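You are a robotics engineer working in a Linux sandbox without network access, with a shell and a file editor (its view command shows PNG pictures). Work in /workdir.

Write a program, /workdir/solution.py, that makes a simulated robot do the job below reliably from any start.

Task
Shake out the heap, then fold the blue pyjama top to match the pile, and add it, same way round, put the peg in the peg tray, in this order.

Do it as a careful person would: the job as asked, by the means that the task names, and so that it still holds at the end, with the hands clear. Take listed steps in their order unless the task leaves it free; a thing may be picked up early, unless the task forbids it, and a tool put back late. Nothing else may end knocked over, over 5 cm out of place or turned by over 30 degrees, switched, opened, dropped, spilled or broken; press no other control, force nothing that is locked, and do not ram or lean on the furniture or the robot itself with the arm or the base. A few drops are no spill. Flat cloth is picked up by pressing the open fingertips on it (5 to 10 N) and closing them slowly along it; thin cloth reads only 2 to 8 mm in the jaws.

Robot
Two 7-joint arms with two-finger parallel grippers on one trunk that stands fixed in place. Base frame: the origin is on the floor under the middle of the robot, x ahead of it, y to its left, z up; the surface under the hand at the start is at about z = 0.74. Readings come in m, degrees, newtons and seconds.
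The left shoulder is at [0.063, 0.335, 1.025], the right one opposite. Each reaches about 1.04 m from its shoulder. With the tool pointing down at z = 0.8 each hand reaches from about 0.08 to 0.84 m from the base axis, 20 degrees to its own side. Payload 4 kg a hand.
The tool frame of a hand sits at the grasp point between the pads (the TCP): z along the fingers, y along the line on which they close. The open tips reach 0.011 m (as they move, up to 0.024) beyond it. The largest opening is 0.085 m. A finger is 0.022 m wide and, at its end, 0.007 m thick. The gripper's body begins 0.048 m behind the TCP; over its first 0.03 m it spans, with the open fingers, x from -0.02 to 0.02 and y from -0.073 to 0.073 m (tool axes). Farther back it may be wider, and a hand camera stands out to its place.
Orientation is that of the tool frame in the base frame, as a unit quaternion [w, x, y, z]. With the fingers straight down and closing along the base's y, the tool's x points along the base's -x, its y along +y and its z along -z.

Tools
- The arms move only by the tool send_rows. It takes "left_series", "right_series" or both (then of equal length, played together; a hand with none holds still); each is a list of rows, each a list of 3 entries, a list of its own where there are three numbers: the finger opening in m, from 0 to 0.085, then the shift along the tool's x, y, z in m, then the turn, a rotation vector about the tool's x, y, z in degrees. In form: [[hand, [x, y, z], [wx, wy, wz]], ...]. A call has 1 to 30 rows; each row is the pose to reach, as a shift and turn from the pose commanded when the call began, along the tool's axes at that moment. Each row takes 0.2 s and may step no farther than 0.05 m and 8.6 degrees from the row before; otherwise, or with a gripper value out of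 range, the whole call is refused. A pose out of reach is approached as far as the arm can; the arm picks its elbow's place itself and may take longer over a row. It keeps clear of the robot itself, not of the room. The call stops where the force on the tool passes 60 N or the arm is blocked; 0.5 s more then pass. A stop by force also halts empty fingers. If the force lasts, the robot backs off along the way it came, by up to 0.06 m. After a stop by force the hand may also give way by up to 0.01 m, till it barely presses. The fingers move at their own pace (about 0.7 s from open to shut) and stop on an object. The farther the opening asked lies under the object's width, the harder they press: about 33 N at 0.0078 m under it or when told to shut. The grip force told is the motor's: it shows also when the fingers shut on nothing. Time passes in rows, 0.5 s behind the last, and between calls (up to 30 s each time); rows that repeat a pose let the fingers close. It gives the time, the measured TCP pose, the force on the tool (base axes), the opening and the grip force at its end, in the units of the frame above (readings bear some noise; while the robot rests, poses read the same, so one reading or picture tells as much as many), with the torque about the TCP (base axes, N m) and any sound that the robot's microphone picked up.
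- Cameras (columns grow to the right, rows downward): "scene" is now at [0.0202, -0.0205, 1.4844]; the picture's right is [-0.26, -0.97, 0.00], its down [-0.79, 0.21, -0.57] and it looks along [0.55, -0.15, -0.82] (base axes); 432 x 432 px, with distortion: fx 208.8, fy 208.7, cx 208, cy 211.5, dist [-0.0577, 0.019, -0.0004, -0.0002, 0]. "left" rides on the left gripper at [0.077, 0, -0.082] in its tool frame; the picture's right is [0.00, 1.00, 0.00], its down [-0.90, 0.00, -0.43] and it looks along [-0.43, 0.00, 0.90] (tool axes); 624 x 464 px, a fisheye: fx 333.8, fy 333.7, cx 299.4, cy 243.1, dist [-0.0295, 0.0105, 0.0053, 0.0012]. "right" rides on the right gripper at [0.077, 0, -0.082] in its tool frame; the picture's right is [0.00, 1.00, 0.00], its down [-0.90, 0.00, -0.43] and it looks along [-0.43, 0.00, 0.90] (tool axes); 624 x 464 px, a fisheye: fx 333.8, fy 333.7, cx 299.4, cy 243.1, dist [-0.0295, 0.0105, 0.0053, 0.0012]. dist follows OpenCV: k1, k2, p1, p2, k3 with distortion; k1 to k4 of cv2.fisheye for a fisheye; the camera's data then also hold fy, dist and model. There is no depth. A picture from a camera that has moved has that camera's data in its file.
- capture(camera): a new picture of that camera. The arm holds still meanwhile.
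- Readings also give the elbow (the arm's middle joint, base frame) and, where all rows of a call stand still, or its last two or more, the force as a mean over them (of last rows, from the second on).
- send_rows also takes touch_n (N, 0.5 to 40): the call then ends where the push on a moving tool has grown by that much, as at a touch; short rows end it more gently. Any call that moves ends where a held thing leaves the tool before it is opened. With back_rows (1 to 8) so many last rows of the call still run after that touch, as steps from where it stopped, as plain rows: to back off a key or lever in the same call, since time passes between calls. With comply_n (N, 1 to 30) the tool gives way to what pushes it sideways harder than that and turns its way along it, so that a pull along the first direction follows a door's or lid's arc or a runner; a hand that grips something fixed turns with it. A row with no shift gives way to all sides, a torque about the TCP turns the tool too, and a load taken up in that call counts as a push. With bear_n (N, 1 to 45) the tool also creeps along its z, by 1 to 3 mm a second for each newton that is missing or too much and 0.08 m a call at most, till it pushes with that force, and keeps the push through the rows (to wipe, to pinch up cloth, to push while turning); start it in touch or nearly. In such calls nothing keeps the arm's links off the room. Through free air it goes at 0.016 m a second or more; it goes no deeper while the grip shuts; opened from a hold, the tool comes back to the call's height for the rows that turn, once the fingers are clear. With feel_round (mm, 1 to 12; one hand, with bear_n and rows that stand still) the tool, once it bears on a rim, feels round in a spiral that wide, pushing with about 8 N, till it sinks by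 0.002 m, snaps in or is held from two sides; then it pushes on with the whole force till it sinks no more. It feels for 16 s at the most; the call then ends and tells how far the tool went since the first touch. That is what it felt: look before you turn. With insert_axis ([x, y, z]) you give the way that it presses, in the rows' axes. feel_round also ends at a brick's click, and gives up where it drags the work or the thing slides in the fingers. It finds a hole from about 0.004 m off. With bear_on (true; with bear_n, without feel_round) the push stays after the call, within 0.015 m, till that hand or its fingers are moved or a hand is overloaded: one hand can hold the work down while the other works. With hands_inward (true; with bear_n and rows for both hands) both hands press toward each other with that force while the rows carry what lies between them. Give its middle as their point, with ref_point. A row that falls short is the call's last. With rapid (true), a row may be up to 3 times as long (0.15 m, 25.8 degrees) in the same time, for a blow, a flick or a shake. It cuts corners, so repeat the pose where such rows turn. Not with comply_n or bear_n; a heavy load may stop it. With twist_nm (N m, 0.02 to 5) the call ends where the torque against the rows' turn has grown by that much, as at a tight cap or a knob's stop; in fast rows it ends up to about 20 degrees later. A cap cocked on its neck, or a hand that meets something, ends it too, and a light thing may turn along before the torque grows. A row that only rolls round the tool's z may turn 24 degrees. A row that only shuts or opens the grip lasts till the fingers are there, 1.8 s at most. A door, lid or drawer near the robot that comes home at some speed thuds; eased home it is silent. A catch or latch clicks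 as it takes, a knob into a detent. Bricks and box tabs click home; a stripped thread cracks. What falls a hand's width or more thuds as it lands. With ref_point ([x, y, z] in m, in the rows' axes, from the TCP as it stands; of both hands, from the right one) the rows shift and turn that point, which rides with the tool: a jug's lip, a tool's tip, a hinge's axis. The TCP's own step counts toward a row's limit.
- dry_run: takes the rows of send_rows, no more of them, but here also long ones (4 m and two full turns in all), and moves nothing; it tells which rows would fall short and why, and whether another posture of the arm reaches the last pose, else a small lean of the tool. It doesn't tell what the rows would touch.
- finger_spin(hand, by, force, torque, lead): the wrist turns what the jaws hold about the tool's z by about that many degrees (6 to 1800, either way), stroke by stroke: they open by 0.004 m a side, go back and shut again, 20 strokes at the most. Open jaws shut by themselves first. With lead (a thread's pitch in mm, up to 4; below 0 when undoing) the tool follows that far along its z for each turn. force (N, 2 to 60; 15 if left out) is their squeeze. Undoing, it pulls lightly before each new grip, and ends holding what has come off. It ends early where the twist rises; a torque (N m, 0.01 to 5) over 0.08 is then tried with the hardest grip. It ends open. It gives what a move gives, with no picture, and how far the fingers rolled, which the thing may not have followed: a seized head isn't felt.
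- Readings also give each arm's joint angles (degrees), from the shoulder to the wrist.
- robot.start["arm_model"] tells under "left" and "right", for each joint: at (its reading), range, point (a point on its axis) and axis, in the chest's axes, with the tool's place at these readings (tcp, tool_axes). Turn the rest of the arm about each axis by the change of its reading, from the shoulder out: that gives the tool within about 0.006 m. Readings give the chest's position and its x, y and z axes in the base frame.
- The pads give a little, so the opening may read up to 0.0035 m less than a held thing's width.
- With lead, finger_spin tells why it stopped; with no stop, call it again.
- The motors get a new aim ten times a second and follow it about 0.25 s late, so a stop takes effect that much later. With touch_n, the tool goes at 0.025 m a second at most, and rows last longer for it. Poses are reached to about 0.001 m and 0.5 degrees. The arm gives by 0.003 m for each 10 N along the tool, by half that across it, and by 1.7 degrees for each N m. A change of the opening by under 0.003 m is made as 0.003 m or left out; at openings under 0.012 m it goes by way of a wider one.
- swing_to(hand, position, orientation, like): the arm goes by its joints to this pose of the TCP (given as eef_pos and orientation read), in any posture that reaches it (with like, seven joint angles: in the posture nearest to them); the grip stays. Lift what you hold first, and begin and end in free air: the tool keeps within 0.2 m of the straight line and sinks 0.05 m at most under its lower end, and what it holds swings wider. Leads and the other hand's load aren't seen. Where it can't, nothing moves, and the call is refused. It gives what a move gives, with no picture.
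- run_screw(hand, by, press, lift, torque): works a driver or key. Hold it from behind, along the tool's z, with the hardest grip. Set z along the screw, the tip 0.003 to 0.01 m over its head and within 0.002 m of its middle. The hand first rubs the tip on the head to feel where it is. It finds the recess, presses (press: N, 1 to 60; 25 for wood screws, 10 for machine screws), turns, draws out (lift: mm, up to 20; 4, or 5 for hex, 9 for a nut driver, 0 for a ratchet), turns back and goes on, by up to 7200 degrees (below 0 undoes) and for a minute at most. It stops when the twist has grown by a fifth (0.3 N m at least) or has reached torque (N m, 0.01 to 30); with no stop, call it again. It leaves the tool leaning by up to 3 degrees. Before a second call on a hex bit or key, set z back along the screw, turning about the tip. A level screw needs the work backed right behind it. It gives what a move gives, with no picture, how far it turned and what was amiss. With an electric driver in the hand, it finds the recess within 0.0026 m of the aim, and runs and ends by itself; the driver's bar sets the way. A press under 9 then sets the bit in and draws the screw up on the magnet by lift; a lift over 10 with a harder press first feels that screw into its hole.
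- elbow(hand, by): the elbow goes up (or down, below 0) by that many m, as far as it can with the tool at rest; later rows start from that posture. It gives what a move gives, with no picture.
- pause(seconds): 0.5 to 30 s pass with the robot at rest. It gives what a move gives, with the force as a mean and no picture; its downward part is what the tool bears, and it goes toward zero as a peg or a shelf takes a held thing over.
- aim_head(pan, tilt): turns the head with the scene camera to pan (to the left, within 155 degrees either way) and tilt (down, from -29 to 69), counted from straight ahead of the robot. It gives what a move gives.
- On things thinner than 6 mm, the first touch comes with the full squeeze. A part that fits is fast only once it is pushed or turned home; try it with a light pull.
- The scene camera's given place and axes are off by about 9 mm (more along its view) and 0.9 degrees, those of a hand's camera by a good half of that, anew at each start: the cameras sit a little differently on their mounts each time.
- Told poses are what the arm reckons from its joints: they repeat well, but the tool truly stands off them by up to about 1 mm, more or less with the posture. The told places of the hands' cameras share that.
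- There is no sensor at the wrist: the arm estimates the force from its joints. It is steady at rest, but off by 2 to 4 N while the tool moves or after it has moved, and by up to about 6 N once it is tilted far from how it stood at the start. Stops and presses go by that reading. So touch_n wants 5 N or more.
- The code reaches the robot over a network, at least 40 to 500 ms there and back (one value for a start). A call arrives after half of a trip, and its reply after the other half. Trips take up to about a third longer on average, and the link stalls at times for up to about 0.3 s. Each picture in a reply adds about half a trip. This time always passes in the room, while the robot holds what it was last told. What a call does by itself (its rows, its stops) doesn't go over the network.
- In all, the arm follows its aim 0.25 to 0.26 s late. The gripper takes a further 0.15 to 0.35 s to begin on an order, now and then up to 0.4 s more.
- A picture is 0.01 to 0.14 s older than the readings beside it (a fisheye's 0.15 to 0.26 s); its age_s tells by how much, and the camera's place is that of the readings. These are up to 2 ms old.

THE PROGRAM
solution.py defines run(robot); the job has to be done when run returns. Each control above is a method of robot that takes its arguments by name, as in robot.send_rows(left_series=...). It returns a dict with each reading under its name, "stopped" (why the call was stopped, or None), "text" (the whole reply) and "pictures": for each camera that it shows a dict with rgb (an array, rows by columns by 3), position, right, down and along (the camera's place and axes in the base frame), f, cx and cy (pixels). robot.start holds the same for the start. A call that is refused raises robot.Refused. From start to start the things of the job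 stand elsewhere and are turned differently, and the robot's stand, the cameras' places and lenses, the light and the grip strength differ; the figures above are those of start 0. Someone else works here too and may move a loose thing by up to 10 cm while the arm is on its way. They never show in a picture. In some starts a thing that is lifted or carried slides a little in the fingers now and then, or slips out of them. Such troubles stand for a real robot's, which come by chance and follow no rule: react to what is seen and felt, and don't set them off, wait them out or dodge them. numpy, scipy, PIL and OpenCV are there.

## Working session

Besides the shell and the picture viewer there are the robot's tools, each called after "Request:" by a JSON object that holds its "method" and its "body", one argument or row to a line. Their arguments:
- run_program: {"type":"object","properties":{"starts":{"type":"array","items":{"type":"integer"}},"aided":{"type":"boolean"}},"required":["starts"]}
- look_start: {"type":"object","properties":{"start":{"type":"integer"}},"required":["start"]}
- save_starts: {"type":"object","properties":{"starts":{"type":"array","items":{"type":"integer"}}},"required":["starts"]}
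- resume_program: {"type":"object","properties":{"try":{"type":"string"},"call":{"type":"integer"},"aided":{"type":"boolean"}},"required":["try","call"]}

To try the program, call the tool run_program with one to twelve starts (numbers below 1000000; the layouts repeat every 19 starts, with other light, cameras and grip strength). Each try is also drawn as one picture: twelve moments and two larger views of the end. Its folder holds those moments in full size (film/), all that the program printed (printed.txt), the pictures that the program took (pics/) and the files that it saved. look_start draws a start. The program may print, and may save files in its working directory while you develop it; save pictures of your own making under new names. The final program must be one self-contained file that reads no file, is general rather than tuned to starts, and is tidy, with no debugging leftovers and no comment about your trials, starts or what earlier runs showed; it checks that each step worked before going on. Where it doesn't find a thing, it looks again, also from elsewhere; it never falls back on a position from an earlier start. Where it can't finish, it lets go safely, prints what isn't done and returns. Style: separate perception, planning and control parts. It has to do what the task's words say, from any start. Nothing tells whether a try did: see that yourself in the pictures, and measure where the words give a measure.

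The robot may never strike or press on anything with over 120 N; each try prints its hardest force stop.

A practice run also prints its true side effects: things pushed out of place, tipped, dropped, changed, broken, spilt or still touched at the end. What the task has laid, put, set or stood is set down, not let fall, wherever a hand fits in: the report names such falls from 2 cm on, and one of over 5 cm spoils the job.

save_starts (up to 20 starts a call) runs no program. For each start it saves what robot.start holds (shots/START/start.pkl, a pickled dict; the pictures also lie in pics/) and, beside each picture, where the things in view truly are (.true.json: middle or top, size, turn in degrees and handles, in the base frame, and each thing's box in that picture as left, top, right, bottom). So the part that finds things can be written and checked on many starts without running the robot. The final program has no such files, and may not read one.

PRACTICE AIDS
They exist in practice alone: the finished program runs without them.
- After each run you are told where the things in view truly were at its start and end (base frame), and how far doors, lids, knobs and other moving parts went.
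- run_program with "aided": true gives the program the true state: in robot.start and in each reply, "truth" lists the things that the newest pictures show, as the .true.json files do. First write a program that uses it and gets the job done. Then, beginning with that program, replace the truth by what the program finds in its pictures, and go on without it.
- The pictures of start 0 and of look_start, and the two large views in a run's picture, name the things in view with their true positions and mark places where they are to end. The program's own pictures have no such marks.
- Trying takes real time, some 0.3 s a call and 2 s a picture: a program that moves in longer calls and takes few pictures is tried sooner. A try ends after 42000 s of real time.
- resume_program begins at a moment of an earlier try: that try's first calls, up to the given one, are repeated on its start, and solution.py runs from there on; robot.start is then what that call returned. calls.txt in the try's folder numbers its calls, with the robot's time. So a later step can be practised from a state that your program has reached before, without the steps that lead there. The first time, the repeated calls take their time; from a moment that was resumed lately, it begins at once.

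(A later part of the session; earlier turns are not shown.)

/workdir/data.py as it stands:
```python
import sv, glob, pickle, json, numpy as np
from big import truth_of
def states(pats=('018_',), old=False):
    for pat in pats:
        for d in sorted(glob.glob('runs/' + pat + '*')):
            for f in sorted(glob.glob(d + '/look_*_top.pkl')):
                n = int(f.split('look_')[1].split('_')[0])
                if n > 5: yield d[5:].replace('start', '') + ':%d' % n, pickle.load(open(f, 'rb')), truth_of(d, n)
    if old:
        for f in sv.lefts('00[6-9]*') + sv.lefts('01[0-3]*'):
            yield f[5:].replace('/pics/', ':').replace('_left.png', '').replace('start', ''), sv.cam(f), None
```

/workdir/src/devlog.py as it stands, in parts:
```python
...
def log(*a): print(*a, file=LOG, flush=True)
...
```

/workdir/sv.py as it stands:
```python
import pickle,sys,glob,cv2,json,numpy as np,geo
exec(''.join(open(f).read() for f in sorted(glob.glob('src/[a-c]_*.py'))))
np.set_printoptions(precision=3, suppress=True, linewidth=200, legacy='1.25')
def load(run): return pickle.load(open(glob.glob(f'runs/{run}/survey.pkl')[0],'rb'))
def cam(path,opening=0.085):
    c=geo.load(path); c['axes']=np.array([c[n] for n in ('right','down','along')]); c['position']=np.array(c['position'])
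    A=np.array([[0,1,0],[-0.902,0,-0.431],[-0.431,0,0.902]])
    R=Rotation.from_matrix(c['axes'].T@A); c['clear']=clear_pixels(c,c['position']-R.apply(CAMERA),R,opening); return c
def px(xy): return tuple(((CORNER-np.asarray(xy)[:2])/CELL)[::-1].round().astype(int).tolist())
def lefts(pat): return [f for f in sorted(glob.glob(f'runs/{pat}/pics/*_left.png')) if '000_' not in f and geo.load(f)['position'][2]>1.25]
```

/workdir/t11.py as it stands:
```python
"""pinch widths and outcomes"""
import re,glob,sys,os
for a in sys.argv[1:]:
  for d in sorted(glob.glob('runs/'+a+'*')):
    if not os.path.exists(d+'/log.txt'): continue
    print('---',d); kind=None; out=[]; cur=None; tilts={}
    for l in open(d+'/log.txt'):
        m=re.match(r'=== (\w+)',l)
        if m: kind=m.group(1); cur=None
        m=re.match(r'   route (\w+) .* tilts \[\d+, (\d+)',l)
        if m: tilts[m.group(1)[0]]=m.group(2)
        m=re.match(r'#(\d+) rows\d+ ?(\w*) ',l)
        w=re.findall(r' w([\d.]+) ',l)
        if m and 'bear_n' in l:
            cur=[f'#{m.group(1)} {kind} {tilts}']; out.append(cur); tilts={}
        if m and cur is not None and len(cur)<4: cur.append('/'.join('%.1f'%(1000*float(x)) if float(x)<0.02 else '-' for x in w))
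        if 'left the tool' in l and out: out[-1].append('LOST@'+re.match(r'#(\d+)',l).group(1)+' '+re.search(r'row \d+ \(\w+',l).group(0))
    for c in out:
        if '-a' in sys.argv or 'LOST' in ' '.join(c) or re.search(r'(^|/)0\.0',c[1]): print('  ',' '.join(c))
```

View /workdir/view/a.png

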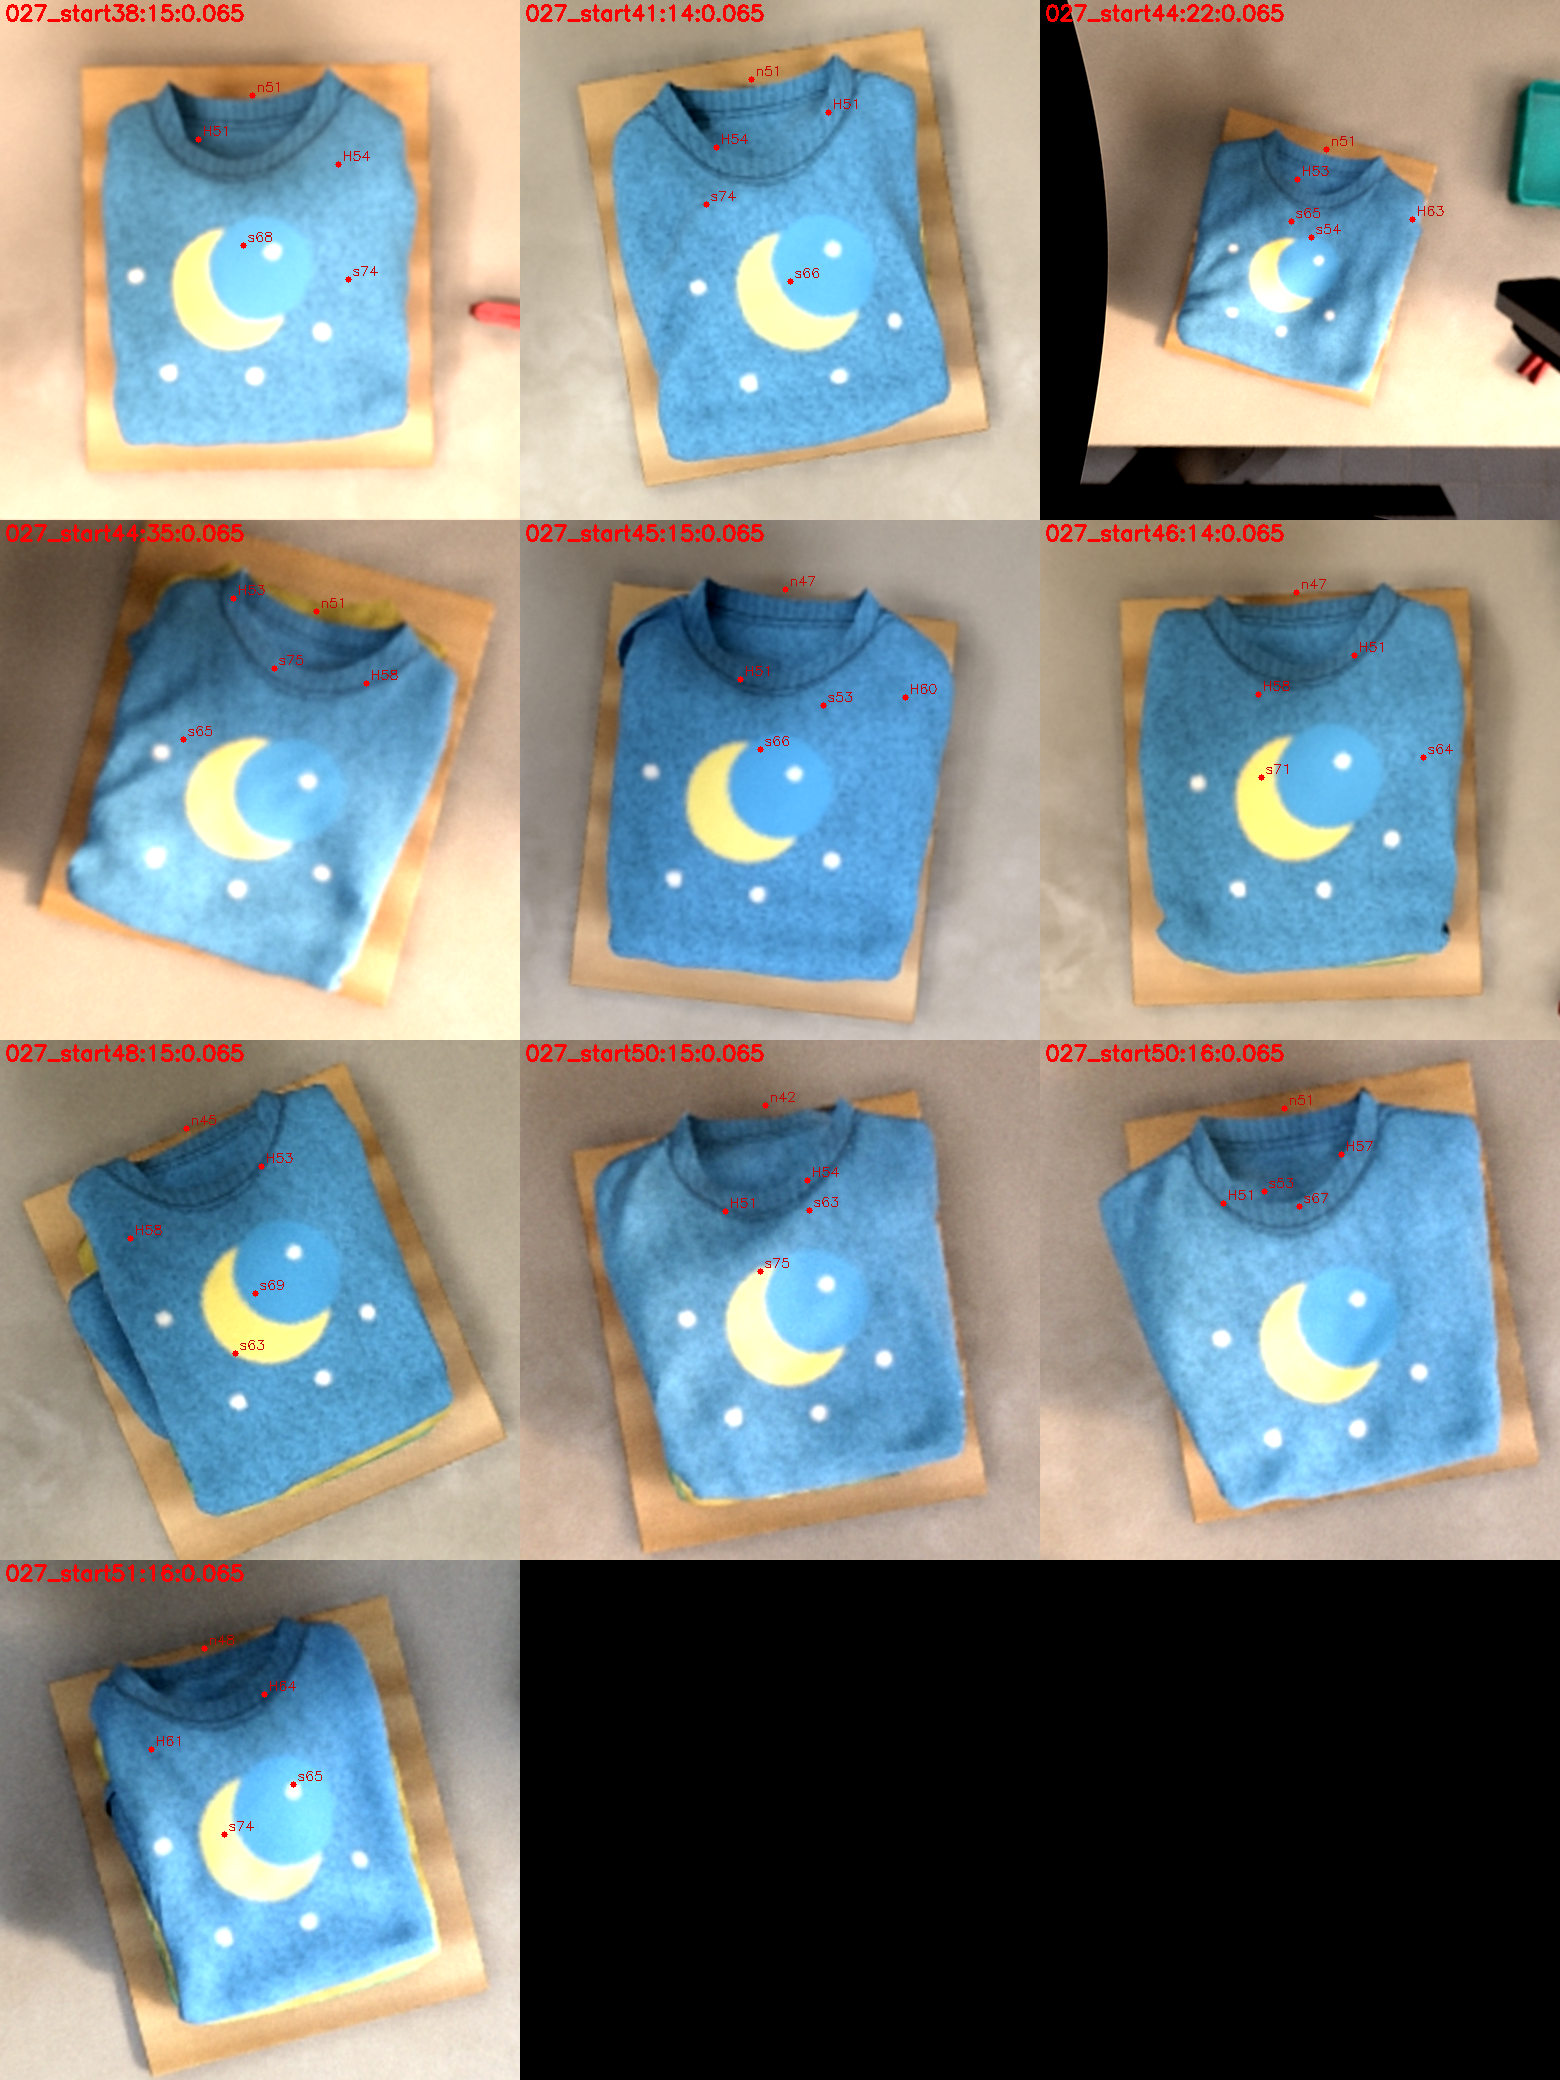

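```bash
cd /workdir && cat > ev2.sh <<'EOF'
#!/bin/bash
# ev2.sh RUNPREFIX : one line per run
for d in /workdir/runs/$1*; do echo "--- $(basename $d) $(grep ROOM $d/log.txt | cut -c1-85)"; grep -E '^(===|FAILED|LOOK [0-9]+ top|Traceback|[A-Za-z]*Error)' $d/log.txt | grep -v "swing_to was refused" | grep -v "=== let_go" | sed -E -e 's/^LOOK ([0-9]+) top.*/\1/' -e 's/^=== (\w+) .*t=([0-9]+).*/\1@\2/' -e 's/^FAILED: (.*)/<\1>/' | tr '\n' ' '; echo; done
EOF
chmod +x ev2.sh; ./ev2.sh 027; grep "LOOK.*pile" runs/027_start44/log.txt; python3 looks.py 027_start40 5 24
```

```text
--- 027_start38 ROOM edge 0.192 lane 0.070 hem_x 0.700 pile [ 0.373 -0.326] 3.8 [0.225 0.185] 0.048 e
survey@0 3 4 5 tip@86 6 ends@121 7 shoulders@174 8 side@236 9 hem@296 10 fold@346 11 12 13 add_to_pile@524 15 move_peg@597 
--- 027_start40 ROOM edge 0.191 lane 0.160 hem_x 0.700 pile [ 0.411 -0.208] 9.1 [0.225 0.185] 0.049 e
survey@0 3 4 5 tip@90 6 ends@133 7 side@202 8 <the arms cannot reach there> shoulders@265 9 side@329 10 shoulders@395 11 <the arms cannot reach there> side@466 12 shoulders@535 13 side@603 14 shoulders@676 15 side@748 16 <the arms cannot reach there> shoulders@817 17 tip@887 18 ends@926 <the top never lay flat> 
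--- 027_start41 ROOM edge 0.191 lane 0.130 hem_x 0.700 pile [ 0.413 -0.244] 11.3 [0.222 0.185] 0.051 
survey@0 3 4 5 tip@84 6 ends@129 7 side@193 8 shoulders@248 9 fold@309 10 11 12 add_to_pile@480 14 move_peg@548 <the fingers missed the peg> move_peg@580 
--- 027_start44 ROOM edge 0.240 lane 0.110 hem_x 0.700 pile [ 0.448 -0.288] -14.0 [0.227 0.188] 0.055
survey@0 3 4 5 tip@84 6 ends@129 7 side@197 8 tip@248 9 ends@290 10 hem@355 11 side@414 12 shoulders@470 13 fold@532 14 <a hand was stopped on its way down to the cloth> 15 side@622 16 shoulders@671 17 fold@742 18 19 20 add_to_pile@902 22 <the packet does not lie neatly on the pile> 23 shoulders@999 <the left hand lost its hold> 24 tip@1114 25 ends@1150 26 shoulders@1219 27 side@1282 28 shoulders@1348 29 hem@1407 30 fold@1462 31 32 33 add_to_pile@1631 35 <the packet does not lie neatly on the pile> 
--- 027_start45 ROOM edge 0.190 lane 0.120 hem_x 0.700 pile [ 0.421 -0.273] -4.6 [0.223 0.185] 0.049 
survey@0 3 4 5 tip@83 6 ends@126 7 shoulders@182 8 side@235 9 shoulders@289 10 fold@356 11 12 13 add_to_pile@514 15 move_peg@585 
--- 027_start46 ROOM edge 0.240 lane 0.140 hem_x 0.700 pile [ 0.482 -0.245] 2.9 [0.226 0.188] 0.046 e
survey@0 3 4 5 tip@87 6 ends@134 7 side@187 8 hem@250 9 fold@312 10 11 12 add_to_pile@480 14 move_peg@568 
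--- 027_start47 ROOM edge 0.191 lane 0.150 hem_x 0.700 pile [ 0.371 -0.247] -10.6 [0.224 0.187] 0.046
survey@0 3 4 5 tip@84 6 ends@120 7 <the arms cannot reach there> side@173 <the left hand lost its hold> 8 tip@236 9 ends@266 10 tip@325 11 tip@362 12 tip@406 13 ends@444 14 <the arms cannot reach there> side@500 15 shoulders@565 16 tip@632 17 ends@669 <the right hand lost its hold> 18 tip@722 <the top never lay flat> 
--- 027_start48 ROOM edge 0.241 lane 0.130 hem_x 0.700 pile [ 0.478 -0.233] 25.2 [0.225 0.186] 0.048 
survey@0 3 4 5 tip@84 6 ends@116 7 side@176 8 shoulders@238 9 hem@305 10 fold@362 11 12 13 add_to_pile@518 15 move_peg@585 
--- 027_start50 ROOM edge 0.191 lane 0.160 hem_x 0.700 pile [ 0.388 -0.208] 11.4 [0.224 0.186] 0.051 
survey@0 3 4 5 tip@85 6 ends@116 7 shoulders@177 8 side@224 9 shoulders@277 10 fold@340 11 12 13 add_to_pile@504 15 16 <the packet does not lie neatly on the pile> 17 shoulders@638 18 side@708 19 hem@767 20 side@812 21 hem@872 22 shoulders@927 23 fold@991 24 <a hand was stopped on its way down to the cloth> 
--- 027_start51 ROOM edge 0.192 lane 0.090 hem_x 0.700 pile [ 0.415 -0.276] 16.1 [0.223 0.185] 0.053 
survey@0 3 4 5 tip@90 6 ends@125 7 shoulders@182 8 side@243 9 shoulders@299 10 hem@361 11 fold@411 12 13 14 add_to_pile@595 16 move_peg@664 
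LOOK 1 pile mid [ 0.449 -0.289] area 0.0372 whole True rect [0.224 0.185] 166.0 print 
LOOK 2 pile mid [ 0.447 -0.288] area 0.0389 whole True rect [0.227 0.188] 166.0 print 
LOOK 21 pile mid [ 0.447 -0.288] area 0.0389 whole True rect [0.227 0.188] 166.0 print 
LOOK 34 pile mid [ 0.443 -0.285] area 0.0405 whole True rect [0.248 0.199] 161.9 print 
16 (1600, 2120, 3)
```

View /workdir/view/a.png

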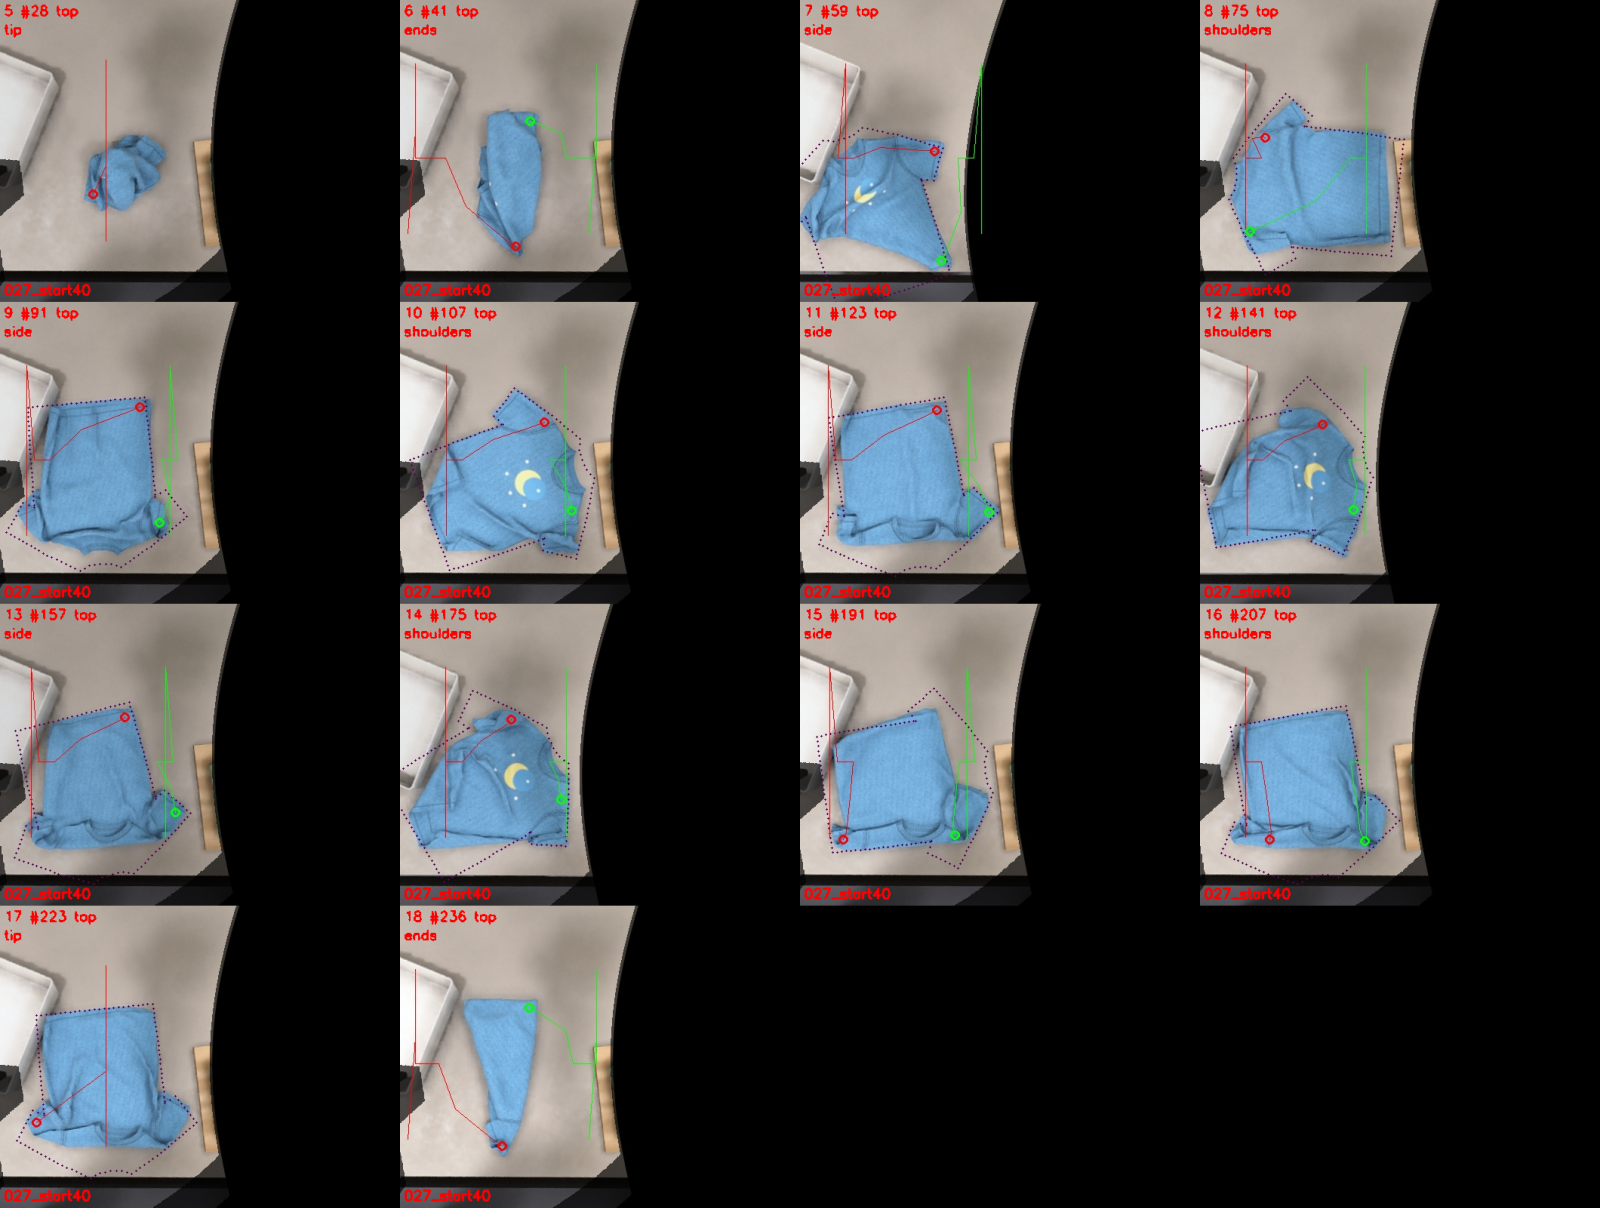

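```bash
cd /workdir && python3 looks.py 027_start47 5 24; cp view/a.png view/b.png; python3 looks.py 027_start50 7 24
```

```text
16 (1600, 2120, 3)
20 (2000, 2120, 3)
```

View /workdir/view/b.png

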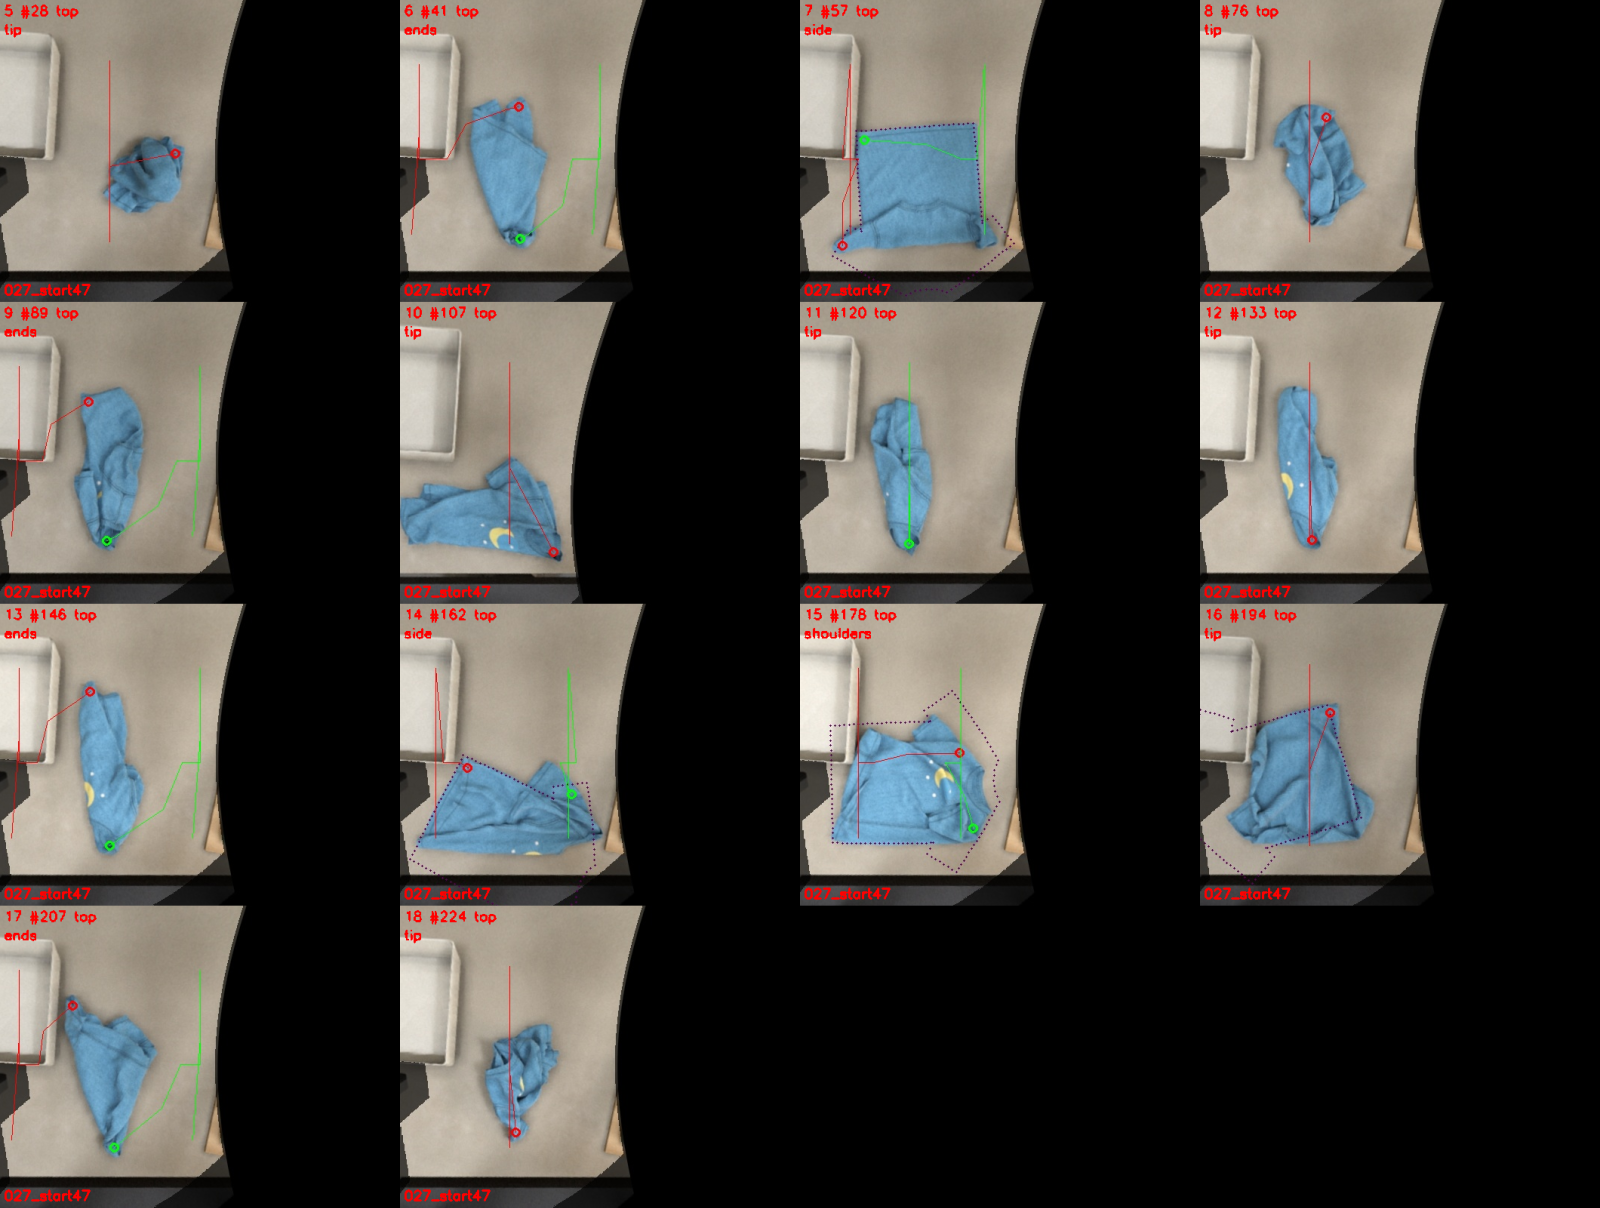

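View /workdir/view/a.png

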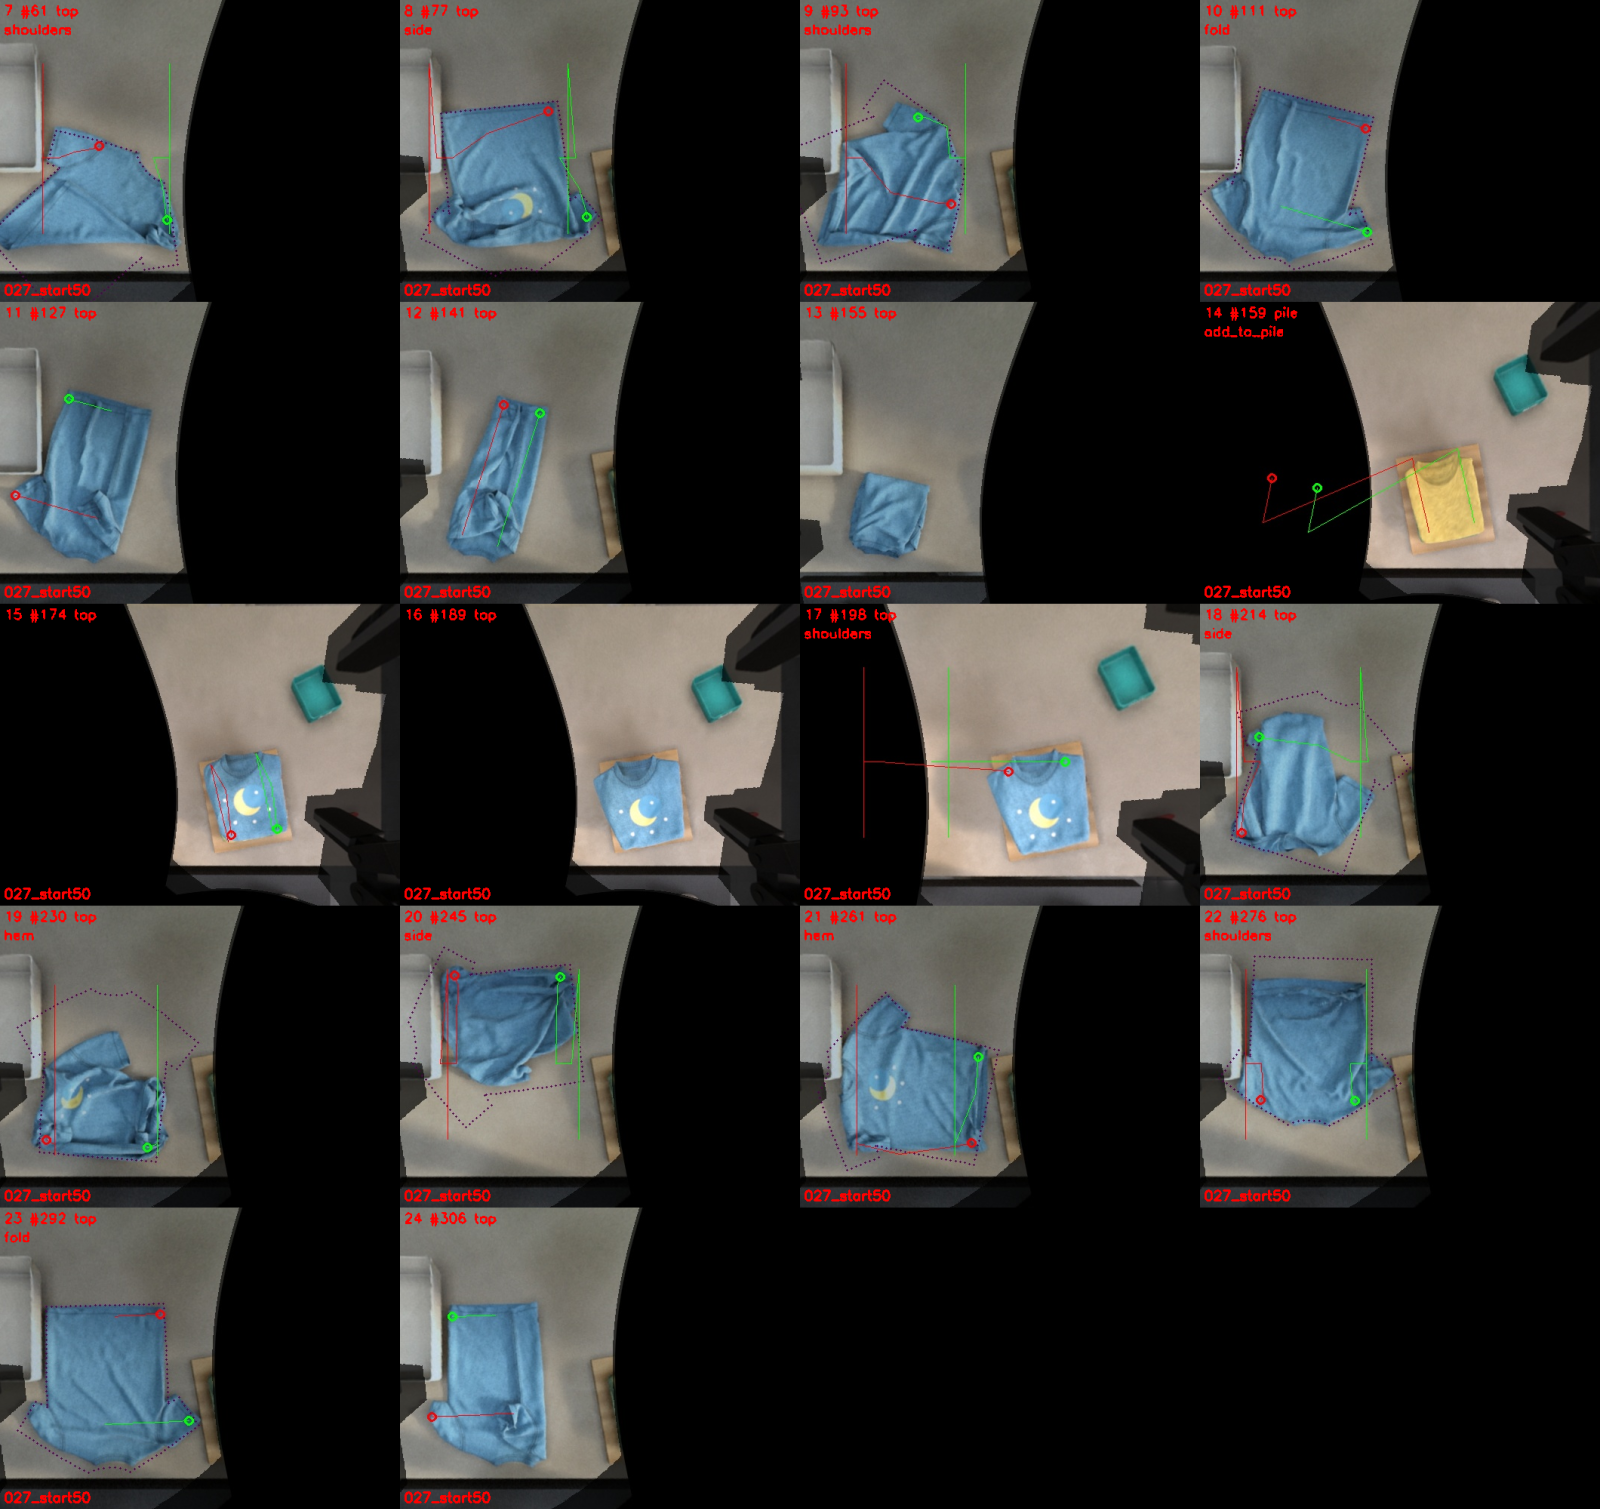

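```bash
cd /workdir && for r in 44 50; do grep -B12 -A3 "FAILED: a hand was stopped" runs/027_start$r/log.txt | cut -c1-520 | grep -v "^LOOK"; echo; done; python3 t11.py 027 | sed "s/[{}']//g"; grep -h "left the tool" runs/027*/log.txt | sed -e 's/ q\[[^]]*\]//g' | cut -c1-220
```

```text
   fit [0.7   0.103] 178.2 fit 1.00
   plan ['left', 'right'] cost 4.23
   plan ['left', 'right'] cost 3.69
   route left [[0.356, 0.279, 0.744], [0.355, 0.261, 0.785], [0.354, 0.217, 0.806], [0.352, 0.173, 0.797], [0.352, 0.154, 0.768]] tilts [0, 0, 10, 21, 32, 42, 42]
   route right [[0.677, 0.253, 0.748], [0.676, 0.235, 0.787], [0.675, 0.194, 0.804], [0.674, 0.152, 0.793], [0.673, 0.135, 0.764]] tilts [38, 23, 32, 33, 34, 42, 42]
#168 rows1 1s t=586.6 | L p[0.513,0.19,1.231] f[1.0,-0.1,0.2] w0.0277 q[-1,8,-17,69,-4,82,76] | R p[0.437,-0.46,1.146] f[-0.5,0.8,0.1] w0.0277 q[-42,9,-14,80,-12,88,119]
FAILED: swing_to was refused: it found no way there; nothing moved
REFUSED swing_to right [0.6644744631951166, 0.2443762431063545, 0.9395713735795352] swing_to was refused: it found no way there; nothing moved
#169 swing_to 3s t=591.7 | L p[0.356,0.279,0.938] f[-0.6,-0.2,1.8] w0.0277 q[8,7,-2,121,1,52,-9] | R p[0.436,-0.46,1.146] f[-0.4,0.5,-0.3] w0.0277 q[-42,9,-14,80,-12,88,119]
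#170 swing_to 5s t=599.6 | L p[0.356,0.279,0.938] f[-0.7,0.3,1.4] w0.0277 q[8,7,-2,121,1,52,-9] | R p[0.664,0.244,0.939] f[1.1,-0.5,-0.2] w0.0277 q[49,54,6,52,5,36,-22]
#171 rows6 4s t=601.4 | L p[0.355,0.279,0.769] f[-0.8,1.8,3.7] w0.0277 q[9,32,-1,134,1,14,-9] | R p[0.674,0.251,0.802] f[-6.1,-9.9,29.4] w0.0277 q[46,74,4,26,2,54,-19]
FAILED: a hand was stopped on its way down to the cloth
=== let_go (after call 171, t=601)
#172 rows1 16s t=603.4 | L p[0.355,0.279,0.768] f[-1.5,1.4,2.9] w0.0409 q[9,32,-1,134,1,14,-9] | R p[0.678,0.246,0.8] f[-5.2,-15.9,27.7] w0.0400 q[45,74,3,27,2,53,-18]
#173 rows4 8s t=604.8 | L p[0.356,0.28,0.934] f[-0.1,1.6,1.5] w0.0409 q[7,8,-2,122,0,50,-8] | R p[0.678,0.246,0.8] f[-5.0,-15.9,27.6] w0.0400 q[45,74,3,27,2,53,-18]

#305 rows1 1s t=1044.0 | L p[0.513,0.24,1.231] f[-0.1,1.6,-0.4] w0.0848 q[-11,7,-19,70,-6,82,84] | R p[0.436,-0.46,1.146] f[0.3,1.9,0.2] w0.0221 q[-40,9,-12,81,-13,88,120]
#306 cap left {"top_z": 0.779, "own_corners": [[0.649, 0.302, 0.749], [0.641, 0.15, 0.753], [0.336, 0.157, 0.758], [0.354, 0.329, 0.741]], "lies_open": 0.7, "neck": [0.236, 0.137, 0.742]}
   fit [0.654 0.158] -177.8 fit 1.00
   plan ['left', 'right'] cost 4.91
   plan ['left', 'right'] cost 3.01
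   route left [[0.357, 0.357, 0.744], [0.358, 0.325, 0.813], [0.361, 0.248, 0.845], [0.364, 0.171, 0.826], [0.365, 0.139, 0.772]] tilts [0, 0, 10, 21, 32, 42, 42]
   route right [[0.621, 0.301, 0.748], [0.622, 0.285, 0.785], [0.623, 0.245, 0.801], [0.625, 0.205, 0.791], [0.625, 0.189, 0.764]] tilts [38, 24, 32, 30, 34, 42, 42]
#307 rows1 1s t=1046.6 | L p[0.513,0.24,1.231] f[-0.1,1.6,-0.4] w0.0285 q[-11,7,-19,70,-6,82,84] | R p[0.436,-0.46,1.146] f[0.3,2.0,0.0] w0.0282 q[-40,9,-12,81,-13,88,120]
#308 swing_to 5s t=1054.6 | L p[0.513,0.24,1.231] f[-1.5,2.1,-1.1] w0.0285 q[-11,7,-19,70,-6,82,84] | R p[0.609,0.292,0.939] f[-0.1,1.6,0.6] w0.0282 q[54,54,7,54,5,35,-24]
#309 swing_to 3s t=1058.9 | L p[0.357,0.357,0.938] f[0.3,1.8,-0.7] w0.0285 q[-8,7,-3,121,0,52,153] | R p[0.609,0.292,0.939] f[-0.5,2.1,0.9] w0.0282 q[54,54,7,54,5,35,-24]
#310 rows6 7s t=1060.9 | L p[0.356,0.357,0.769] f[-0.8,-0.2,2.3] w0.0285 q[-7,32,-2,134,4,14,149] | R p[0.617,0.299,0.798] f[-10.8,-12.7,26.5] w0.0282 q[51,73,4,30,3,52,-20]
FAILED: a hand was stopped on its way down to the cloth
=== let_go (after call 310, t=1061)
#311 rows1 15s t=1062.9 | L p[0.357,0.357,0.768] f[-1.7,0.1,-0.1] w0.0403 q[-6,32,-2,134,4,14,149] | R p[0.621,0.296,0.796] f[-5.7,-12.9,23.8] w0.0400 q[51,73,4,30,3,52,-20]
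#312 rows4 6s t=1064.4 | L p[0.357,0.357,0.934] f[-1.8,0.3,-2.6] w0.0403 q[-7,7,-2,122,1,50,152] | R p[0.621,0.297,0.796] f[-5.4,-12.2,23.7] w0.0400 q[51,73,4,30,3,52,-20]

--- runs/027_start38
--- runs/027_start40
--- runs/027_start41
--- runs/027_start44
   #285 shoulders l: 11, r: 0 0.0/5.9 0.0/5.9 -/5.9
   #289 shoulders  0.0/5.9 0.0/5.6 -/5.6
   #293 shoulders  2.0/5.6 2.0/2.5 2.0/2.5 LOST@298 row 15 (left
--- runs/027_start45
--- runs/027_start46
--- runs/027_start47
   #62 side l: 12, r: 23 6.4/3.3 5.5/2.9 5.5/2.9 LOST@66 row 2 (left
   #212 ends l: 11, r: 12 3.3/7.3 3.3/6.8 2.9/6.8 LOST@215 row 11 (right
--- runs/027_start48
--- runs/027_start50
--- runs/027_start51
#298 rows20 25s t=1071.7 | L p[0.53,0.209,0.933] f[-0.1,3.5,2.5] w0.0008 | R p[0.529,0.012,0.932] f[-0.3,-0.9,0.3] w0.0020 | stopped in row 15 (left hand): the held thing left the tool; the commanded pose is now the meas
#66 rows8 rapid 15s t=207.4 | L p[0.487,0.327,1.164] f[0.0,0.0,-0.7] w0.0000 | R p[0.483,-0.035,1.167] f[-0.7,-1.2,-0.3] w0.0029 | stopped in row 2 (left hand): the held thing left the tool; the commanded pose is now the
#215 rows11 touch_n 23s t=701.9 | L p[0.489,0.389,1.262] f[-0.5,1.4,-1.3] w0.0029 | R p[0.487,-0.098,1.264] f[-0.5,1.0,-0.7] w0.0000 | stopped in row 11 (right hand): the held thing left the tool; the commanded pose is n
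```

```bash
cd /workdir && sed -n '/=== move_peg/,$p' runs/027_start41/log.txt | sed -e 's/ q\[[^]]*\]//g' -e 's/| L p[^|]*//' | cut -c1-220 | head -30; grep -B3 "=== move_peg" runs/027_start41/log.txt | grep LOOK; cat t6.py | head -40; cat t7.py
```

```text
=== move_peg (after call 158, t=548)
   plan ['left'] cost 74.27
   plan ['left'] cost 102.47
   plan ['right'] cost 0.72
   plan ['right'] cost 0.76
#159 rows1 1s t=549.7 | R p[0.325,-0.644,1.05] f[-0.2,1.3,-0.7] w0.0500
#160 swing_to 7s t=559.4 | R p[0.283,-0.544,0.937] f[0.1,-3.1,0.4] w0.0504
#161 cap right {"top_z": 0.83, "own_corners": [[0.477, -0.205, 0.794], [0.498, -0.272, 0.791], [0.443, -0.199, 0.814], [0.397, -0.249, 0.806]], "lies_open": 0.26, "neck": [0.518, -0.226, 0.791]}
#162 rows4 1s t=561.2 | R p[0.282,-0.546,0.792] f[0.8,-1.8,0.3] w0.0504
#163 rows6 touch_n 1s t=563.1 | R p[0.282,-0.546,0.767] f[-0.8,-2.7,1.2] w0.0500
#164 rows1 1s t=564.7 | R p[0.282,-0.546,0.767] f[-0.8,-2.7,1.2] w0.0000
FAILED: the fingers missed the peg
#165 rows1 1s t=566.1 | R p[0.282,-0.546,0.767] f[-0.7,-2.7,1.2] w0.0360
=== let_go (after call 165, t=566)
#166 rows4 1s t=567.5 | R p[0.282,-0.545,0.934] f[-0.6,-1.0,-1.6] w0.0360
#167 swing_to 5s t=575.5 | R p[0.638,-0.623,1.05] f[-1.9,-1.1,-1.5] w0.0360
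#168 rows1 1s t=577.0 | R p[0.638,-0.623,1.051] f[-2.0,-1.0,-1.6] w0.0853
#169 cap right {"top_z": 0.83, "own_corners": [[0.477, -0.205, 0.794], [0.498, -0.272, 0.791], [0.443, -0.199, 0.814], [0.397, -0.249, 0.806]], "lies_open": 0.26, "neck": [0.518, -0.226, 0.791]}
LOOK 17 tray mid [ 0.693 -0.58 ] area 0.0126 whole True rect [0.131 0.1  ] 5.4 print 
#170 swing_to 2s t=580.1 | R p[0.315,-0.623,1.051] f[0.9,-0.6,-0.6] w0.0853
#171 cap right {"top_z": 0.83, "own_corners": [[0.477, -0.205, 0.794], [0.498, -0.272, 0.791], [0.443, -0.199, 0.814], [0.397, -0.249, 0.806]], "lies_open": 0.26, "neck": [0.518, -0.226, 0.791]}
LOOK 18 peg mid [ 0.256 -0.622] area 0.0011 whole True rect [0.073 0.019] 121.1 print 
=== move_peg (after call 171, t=580)
   plan ['left'] cost 84.91
   plan ['left'] cost 88.40
   plan ['right'] cost 0.53
   plan ['right'] cost 1.48
#172 rows1 1s t=581.8 | R p[0.315,-0.622,1.051] f[1.0,-0.6,-0.6] w0.0500
#173 swing_to 6s t=590.9 | R p[0.258,-0.623,0.937] f[0.3,-0.1,-0.3] w0.0500
#174 cap right {"top_z": 0.83, "own_corners": [[0.477, -0.205, 0.794], [0.498, -0.272, 0.791], [0.443, -0.199, 0.814], [0.397, -0.249, 0.806]], "lies_open": 0.26, "neck": [0.518, -0.226, 0.791]}
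LOOK 16 peg mid [ 0.282 -0.542] area 0.0012 whole True rect [0.073 0.02 ] 117.4 print 
LOOK 18 peg mid [ 0.256 -0.622] area 0.0011 whole True rect [0.073 0.019] 121.1 print 
from sv import *
import data
def room_of(run):
    r = pickle.load(open(glob.glob('runs/' + run + '*/room.pkl')[0], 'rb'))
    room = Room.__new__(Room); room.edge, room.others, room.lane, room.hem_x = r['edge'], r['others'], r['lane'], r['hem_x']
    room.pile = read_pile(View(r['pilecam'], r['pileh']).find('pile'))
    return Planner({h: Arm(r['start'], h) for h in HANDS}, room)
if __name__ == '__main__':
  pl = room_of(sys.argv[1])
  for name, c, T in data.states(sys.argv[1:], old='old' in sys.argv):
    top = View(c, 0.004).find('top')
    if not top or top.area < 0.07: continue
    lie = Lie(top); out = []
    for h in open_edges(lie):
        ways = {'hem': ways_by_hem}.get(h.kind, ways_by_two_points)(pl.room, top, h)
        out.append('%s t%.0f %s' % (h.kind, turn_to_face(h.points), ['%.1f' % pl.cheapest(w)[0] for w in ways]))
    print(name, 'up' if top.shows_print() else 'down', 'fit %.2f' % fit_body(top, lie.frame)[1], [[int(1000 * lie.corner(n, s)[1]) for s in (1, -1)] for n in CORNERS], *out)
from sv import *
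import t6, pickle
def load(run, n): return View(pickle.load(open(glob.glob('runs/%s/look_%02d_*.pkl' % (run, n))[0], 'rb')), 0.004).find('top')
def moved(top, by):
    import types
    line = top.outline + by
    return Patch(types.SimpleNamespace(seen=np.ones(GRID, bool), height=0.004), np.array([px(p) for p in line], np.int32)[:, None])
def explain(pl, ways, full=True):
    room = pl.room
    c, routes = pl.cheapest(ways); print('cost %.2f' % c, {h: '%.2f' % pl.options(h, w)[0].cost for h, w in ways.items()})
    if not full: return
    B = {}
    for h, r in routes.items():
        arm = pl.arms[h]; q = r.posture[None]; bs = []
        for p, R in r.poses:
            q = arm.follow(q, p[None], Rotation.concatenate([R]), 8); bs.append(arm.balls(q)[0]); 
            print('   ', h, p, 'z', R.apply(UP).round(2), 'tilt %.0f' % np.degrees(np.arccos(-R.apply(UP)[2].clip(-1, 1))), q[0].round().astype(int), 'room %.3f' % room.gaps(bs[-1]).min())
        B[h] = np.array(bs)
    g = length(B['left'][:, :, None] - B['right'][:, None]) - Arm.RADII[:, None] - Arm.RADII
    print('   gaps', g.min((1, 2)), np.unravel_index(g.argmin(), g.shape))
if __name__ == '__main__':
    top0 = load('020_start1', 1); body0 = fit_body(top0, Lie(top0).frame)[0]
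    for run in ('019_start1', '019_start4', '019_start5'):
        pl = t6.room_of(run); room = pl.room
        for dx in (0, 0.04):
            by = np.array([room.edge + 0.465 + dx, room.lane]) - body0.origin
            top = moved(top0, by); body = Frame(*(body0.origin + by), body0.angle)
            print(run, room.edge, room.lane, dx)
            for side in (1, -1):
                for w in ways_to_fold_side(room, top, body, side, 0.03): explain(pl, w, len(sys.argv) > 1 and run == sys.argv[1] and dx == 0)
```

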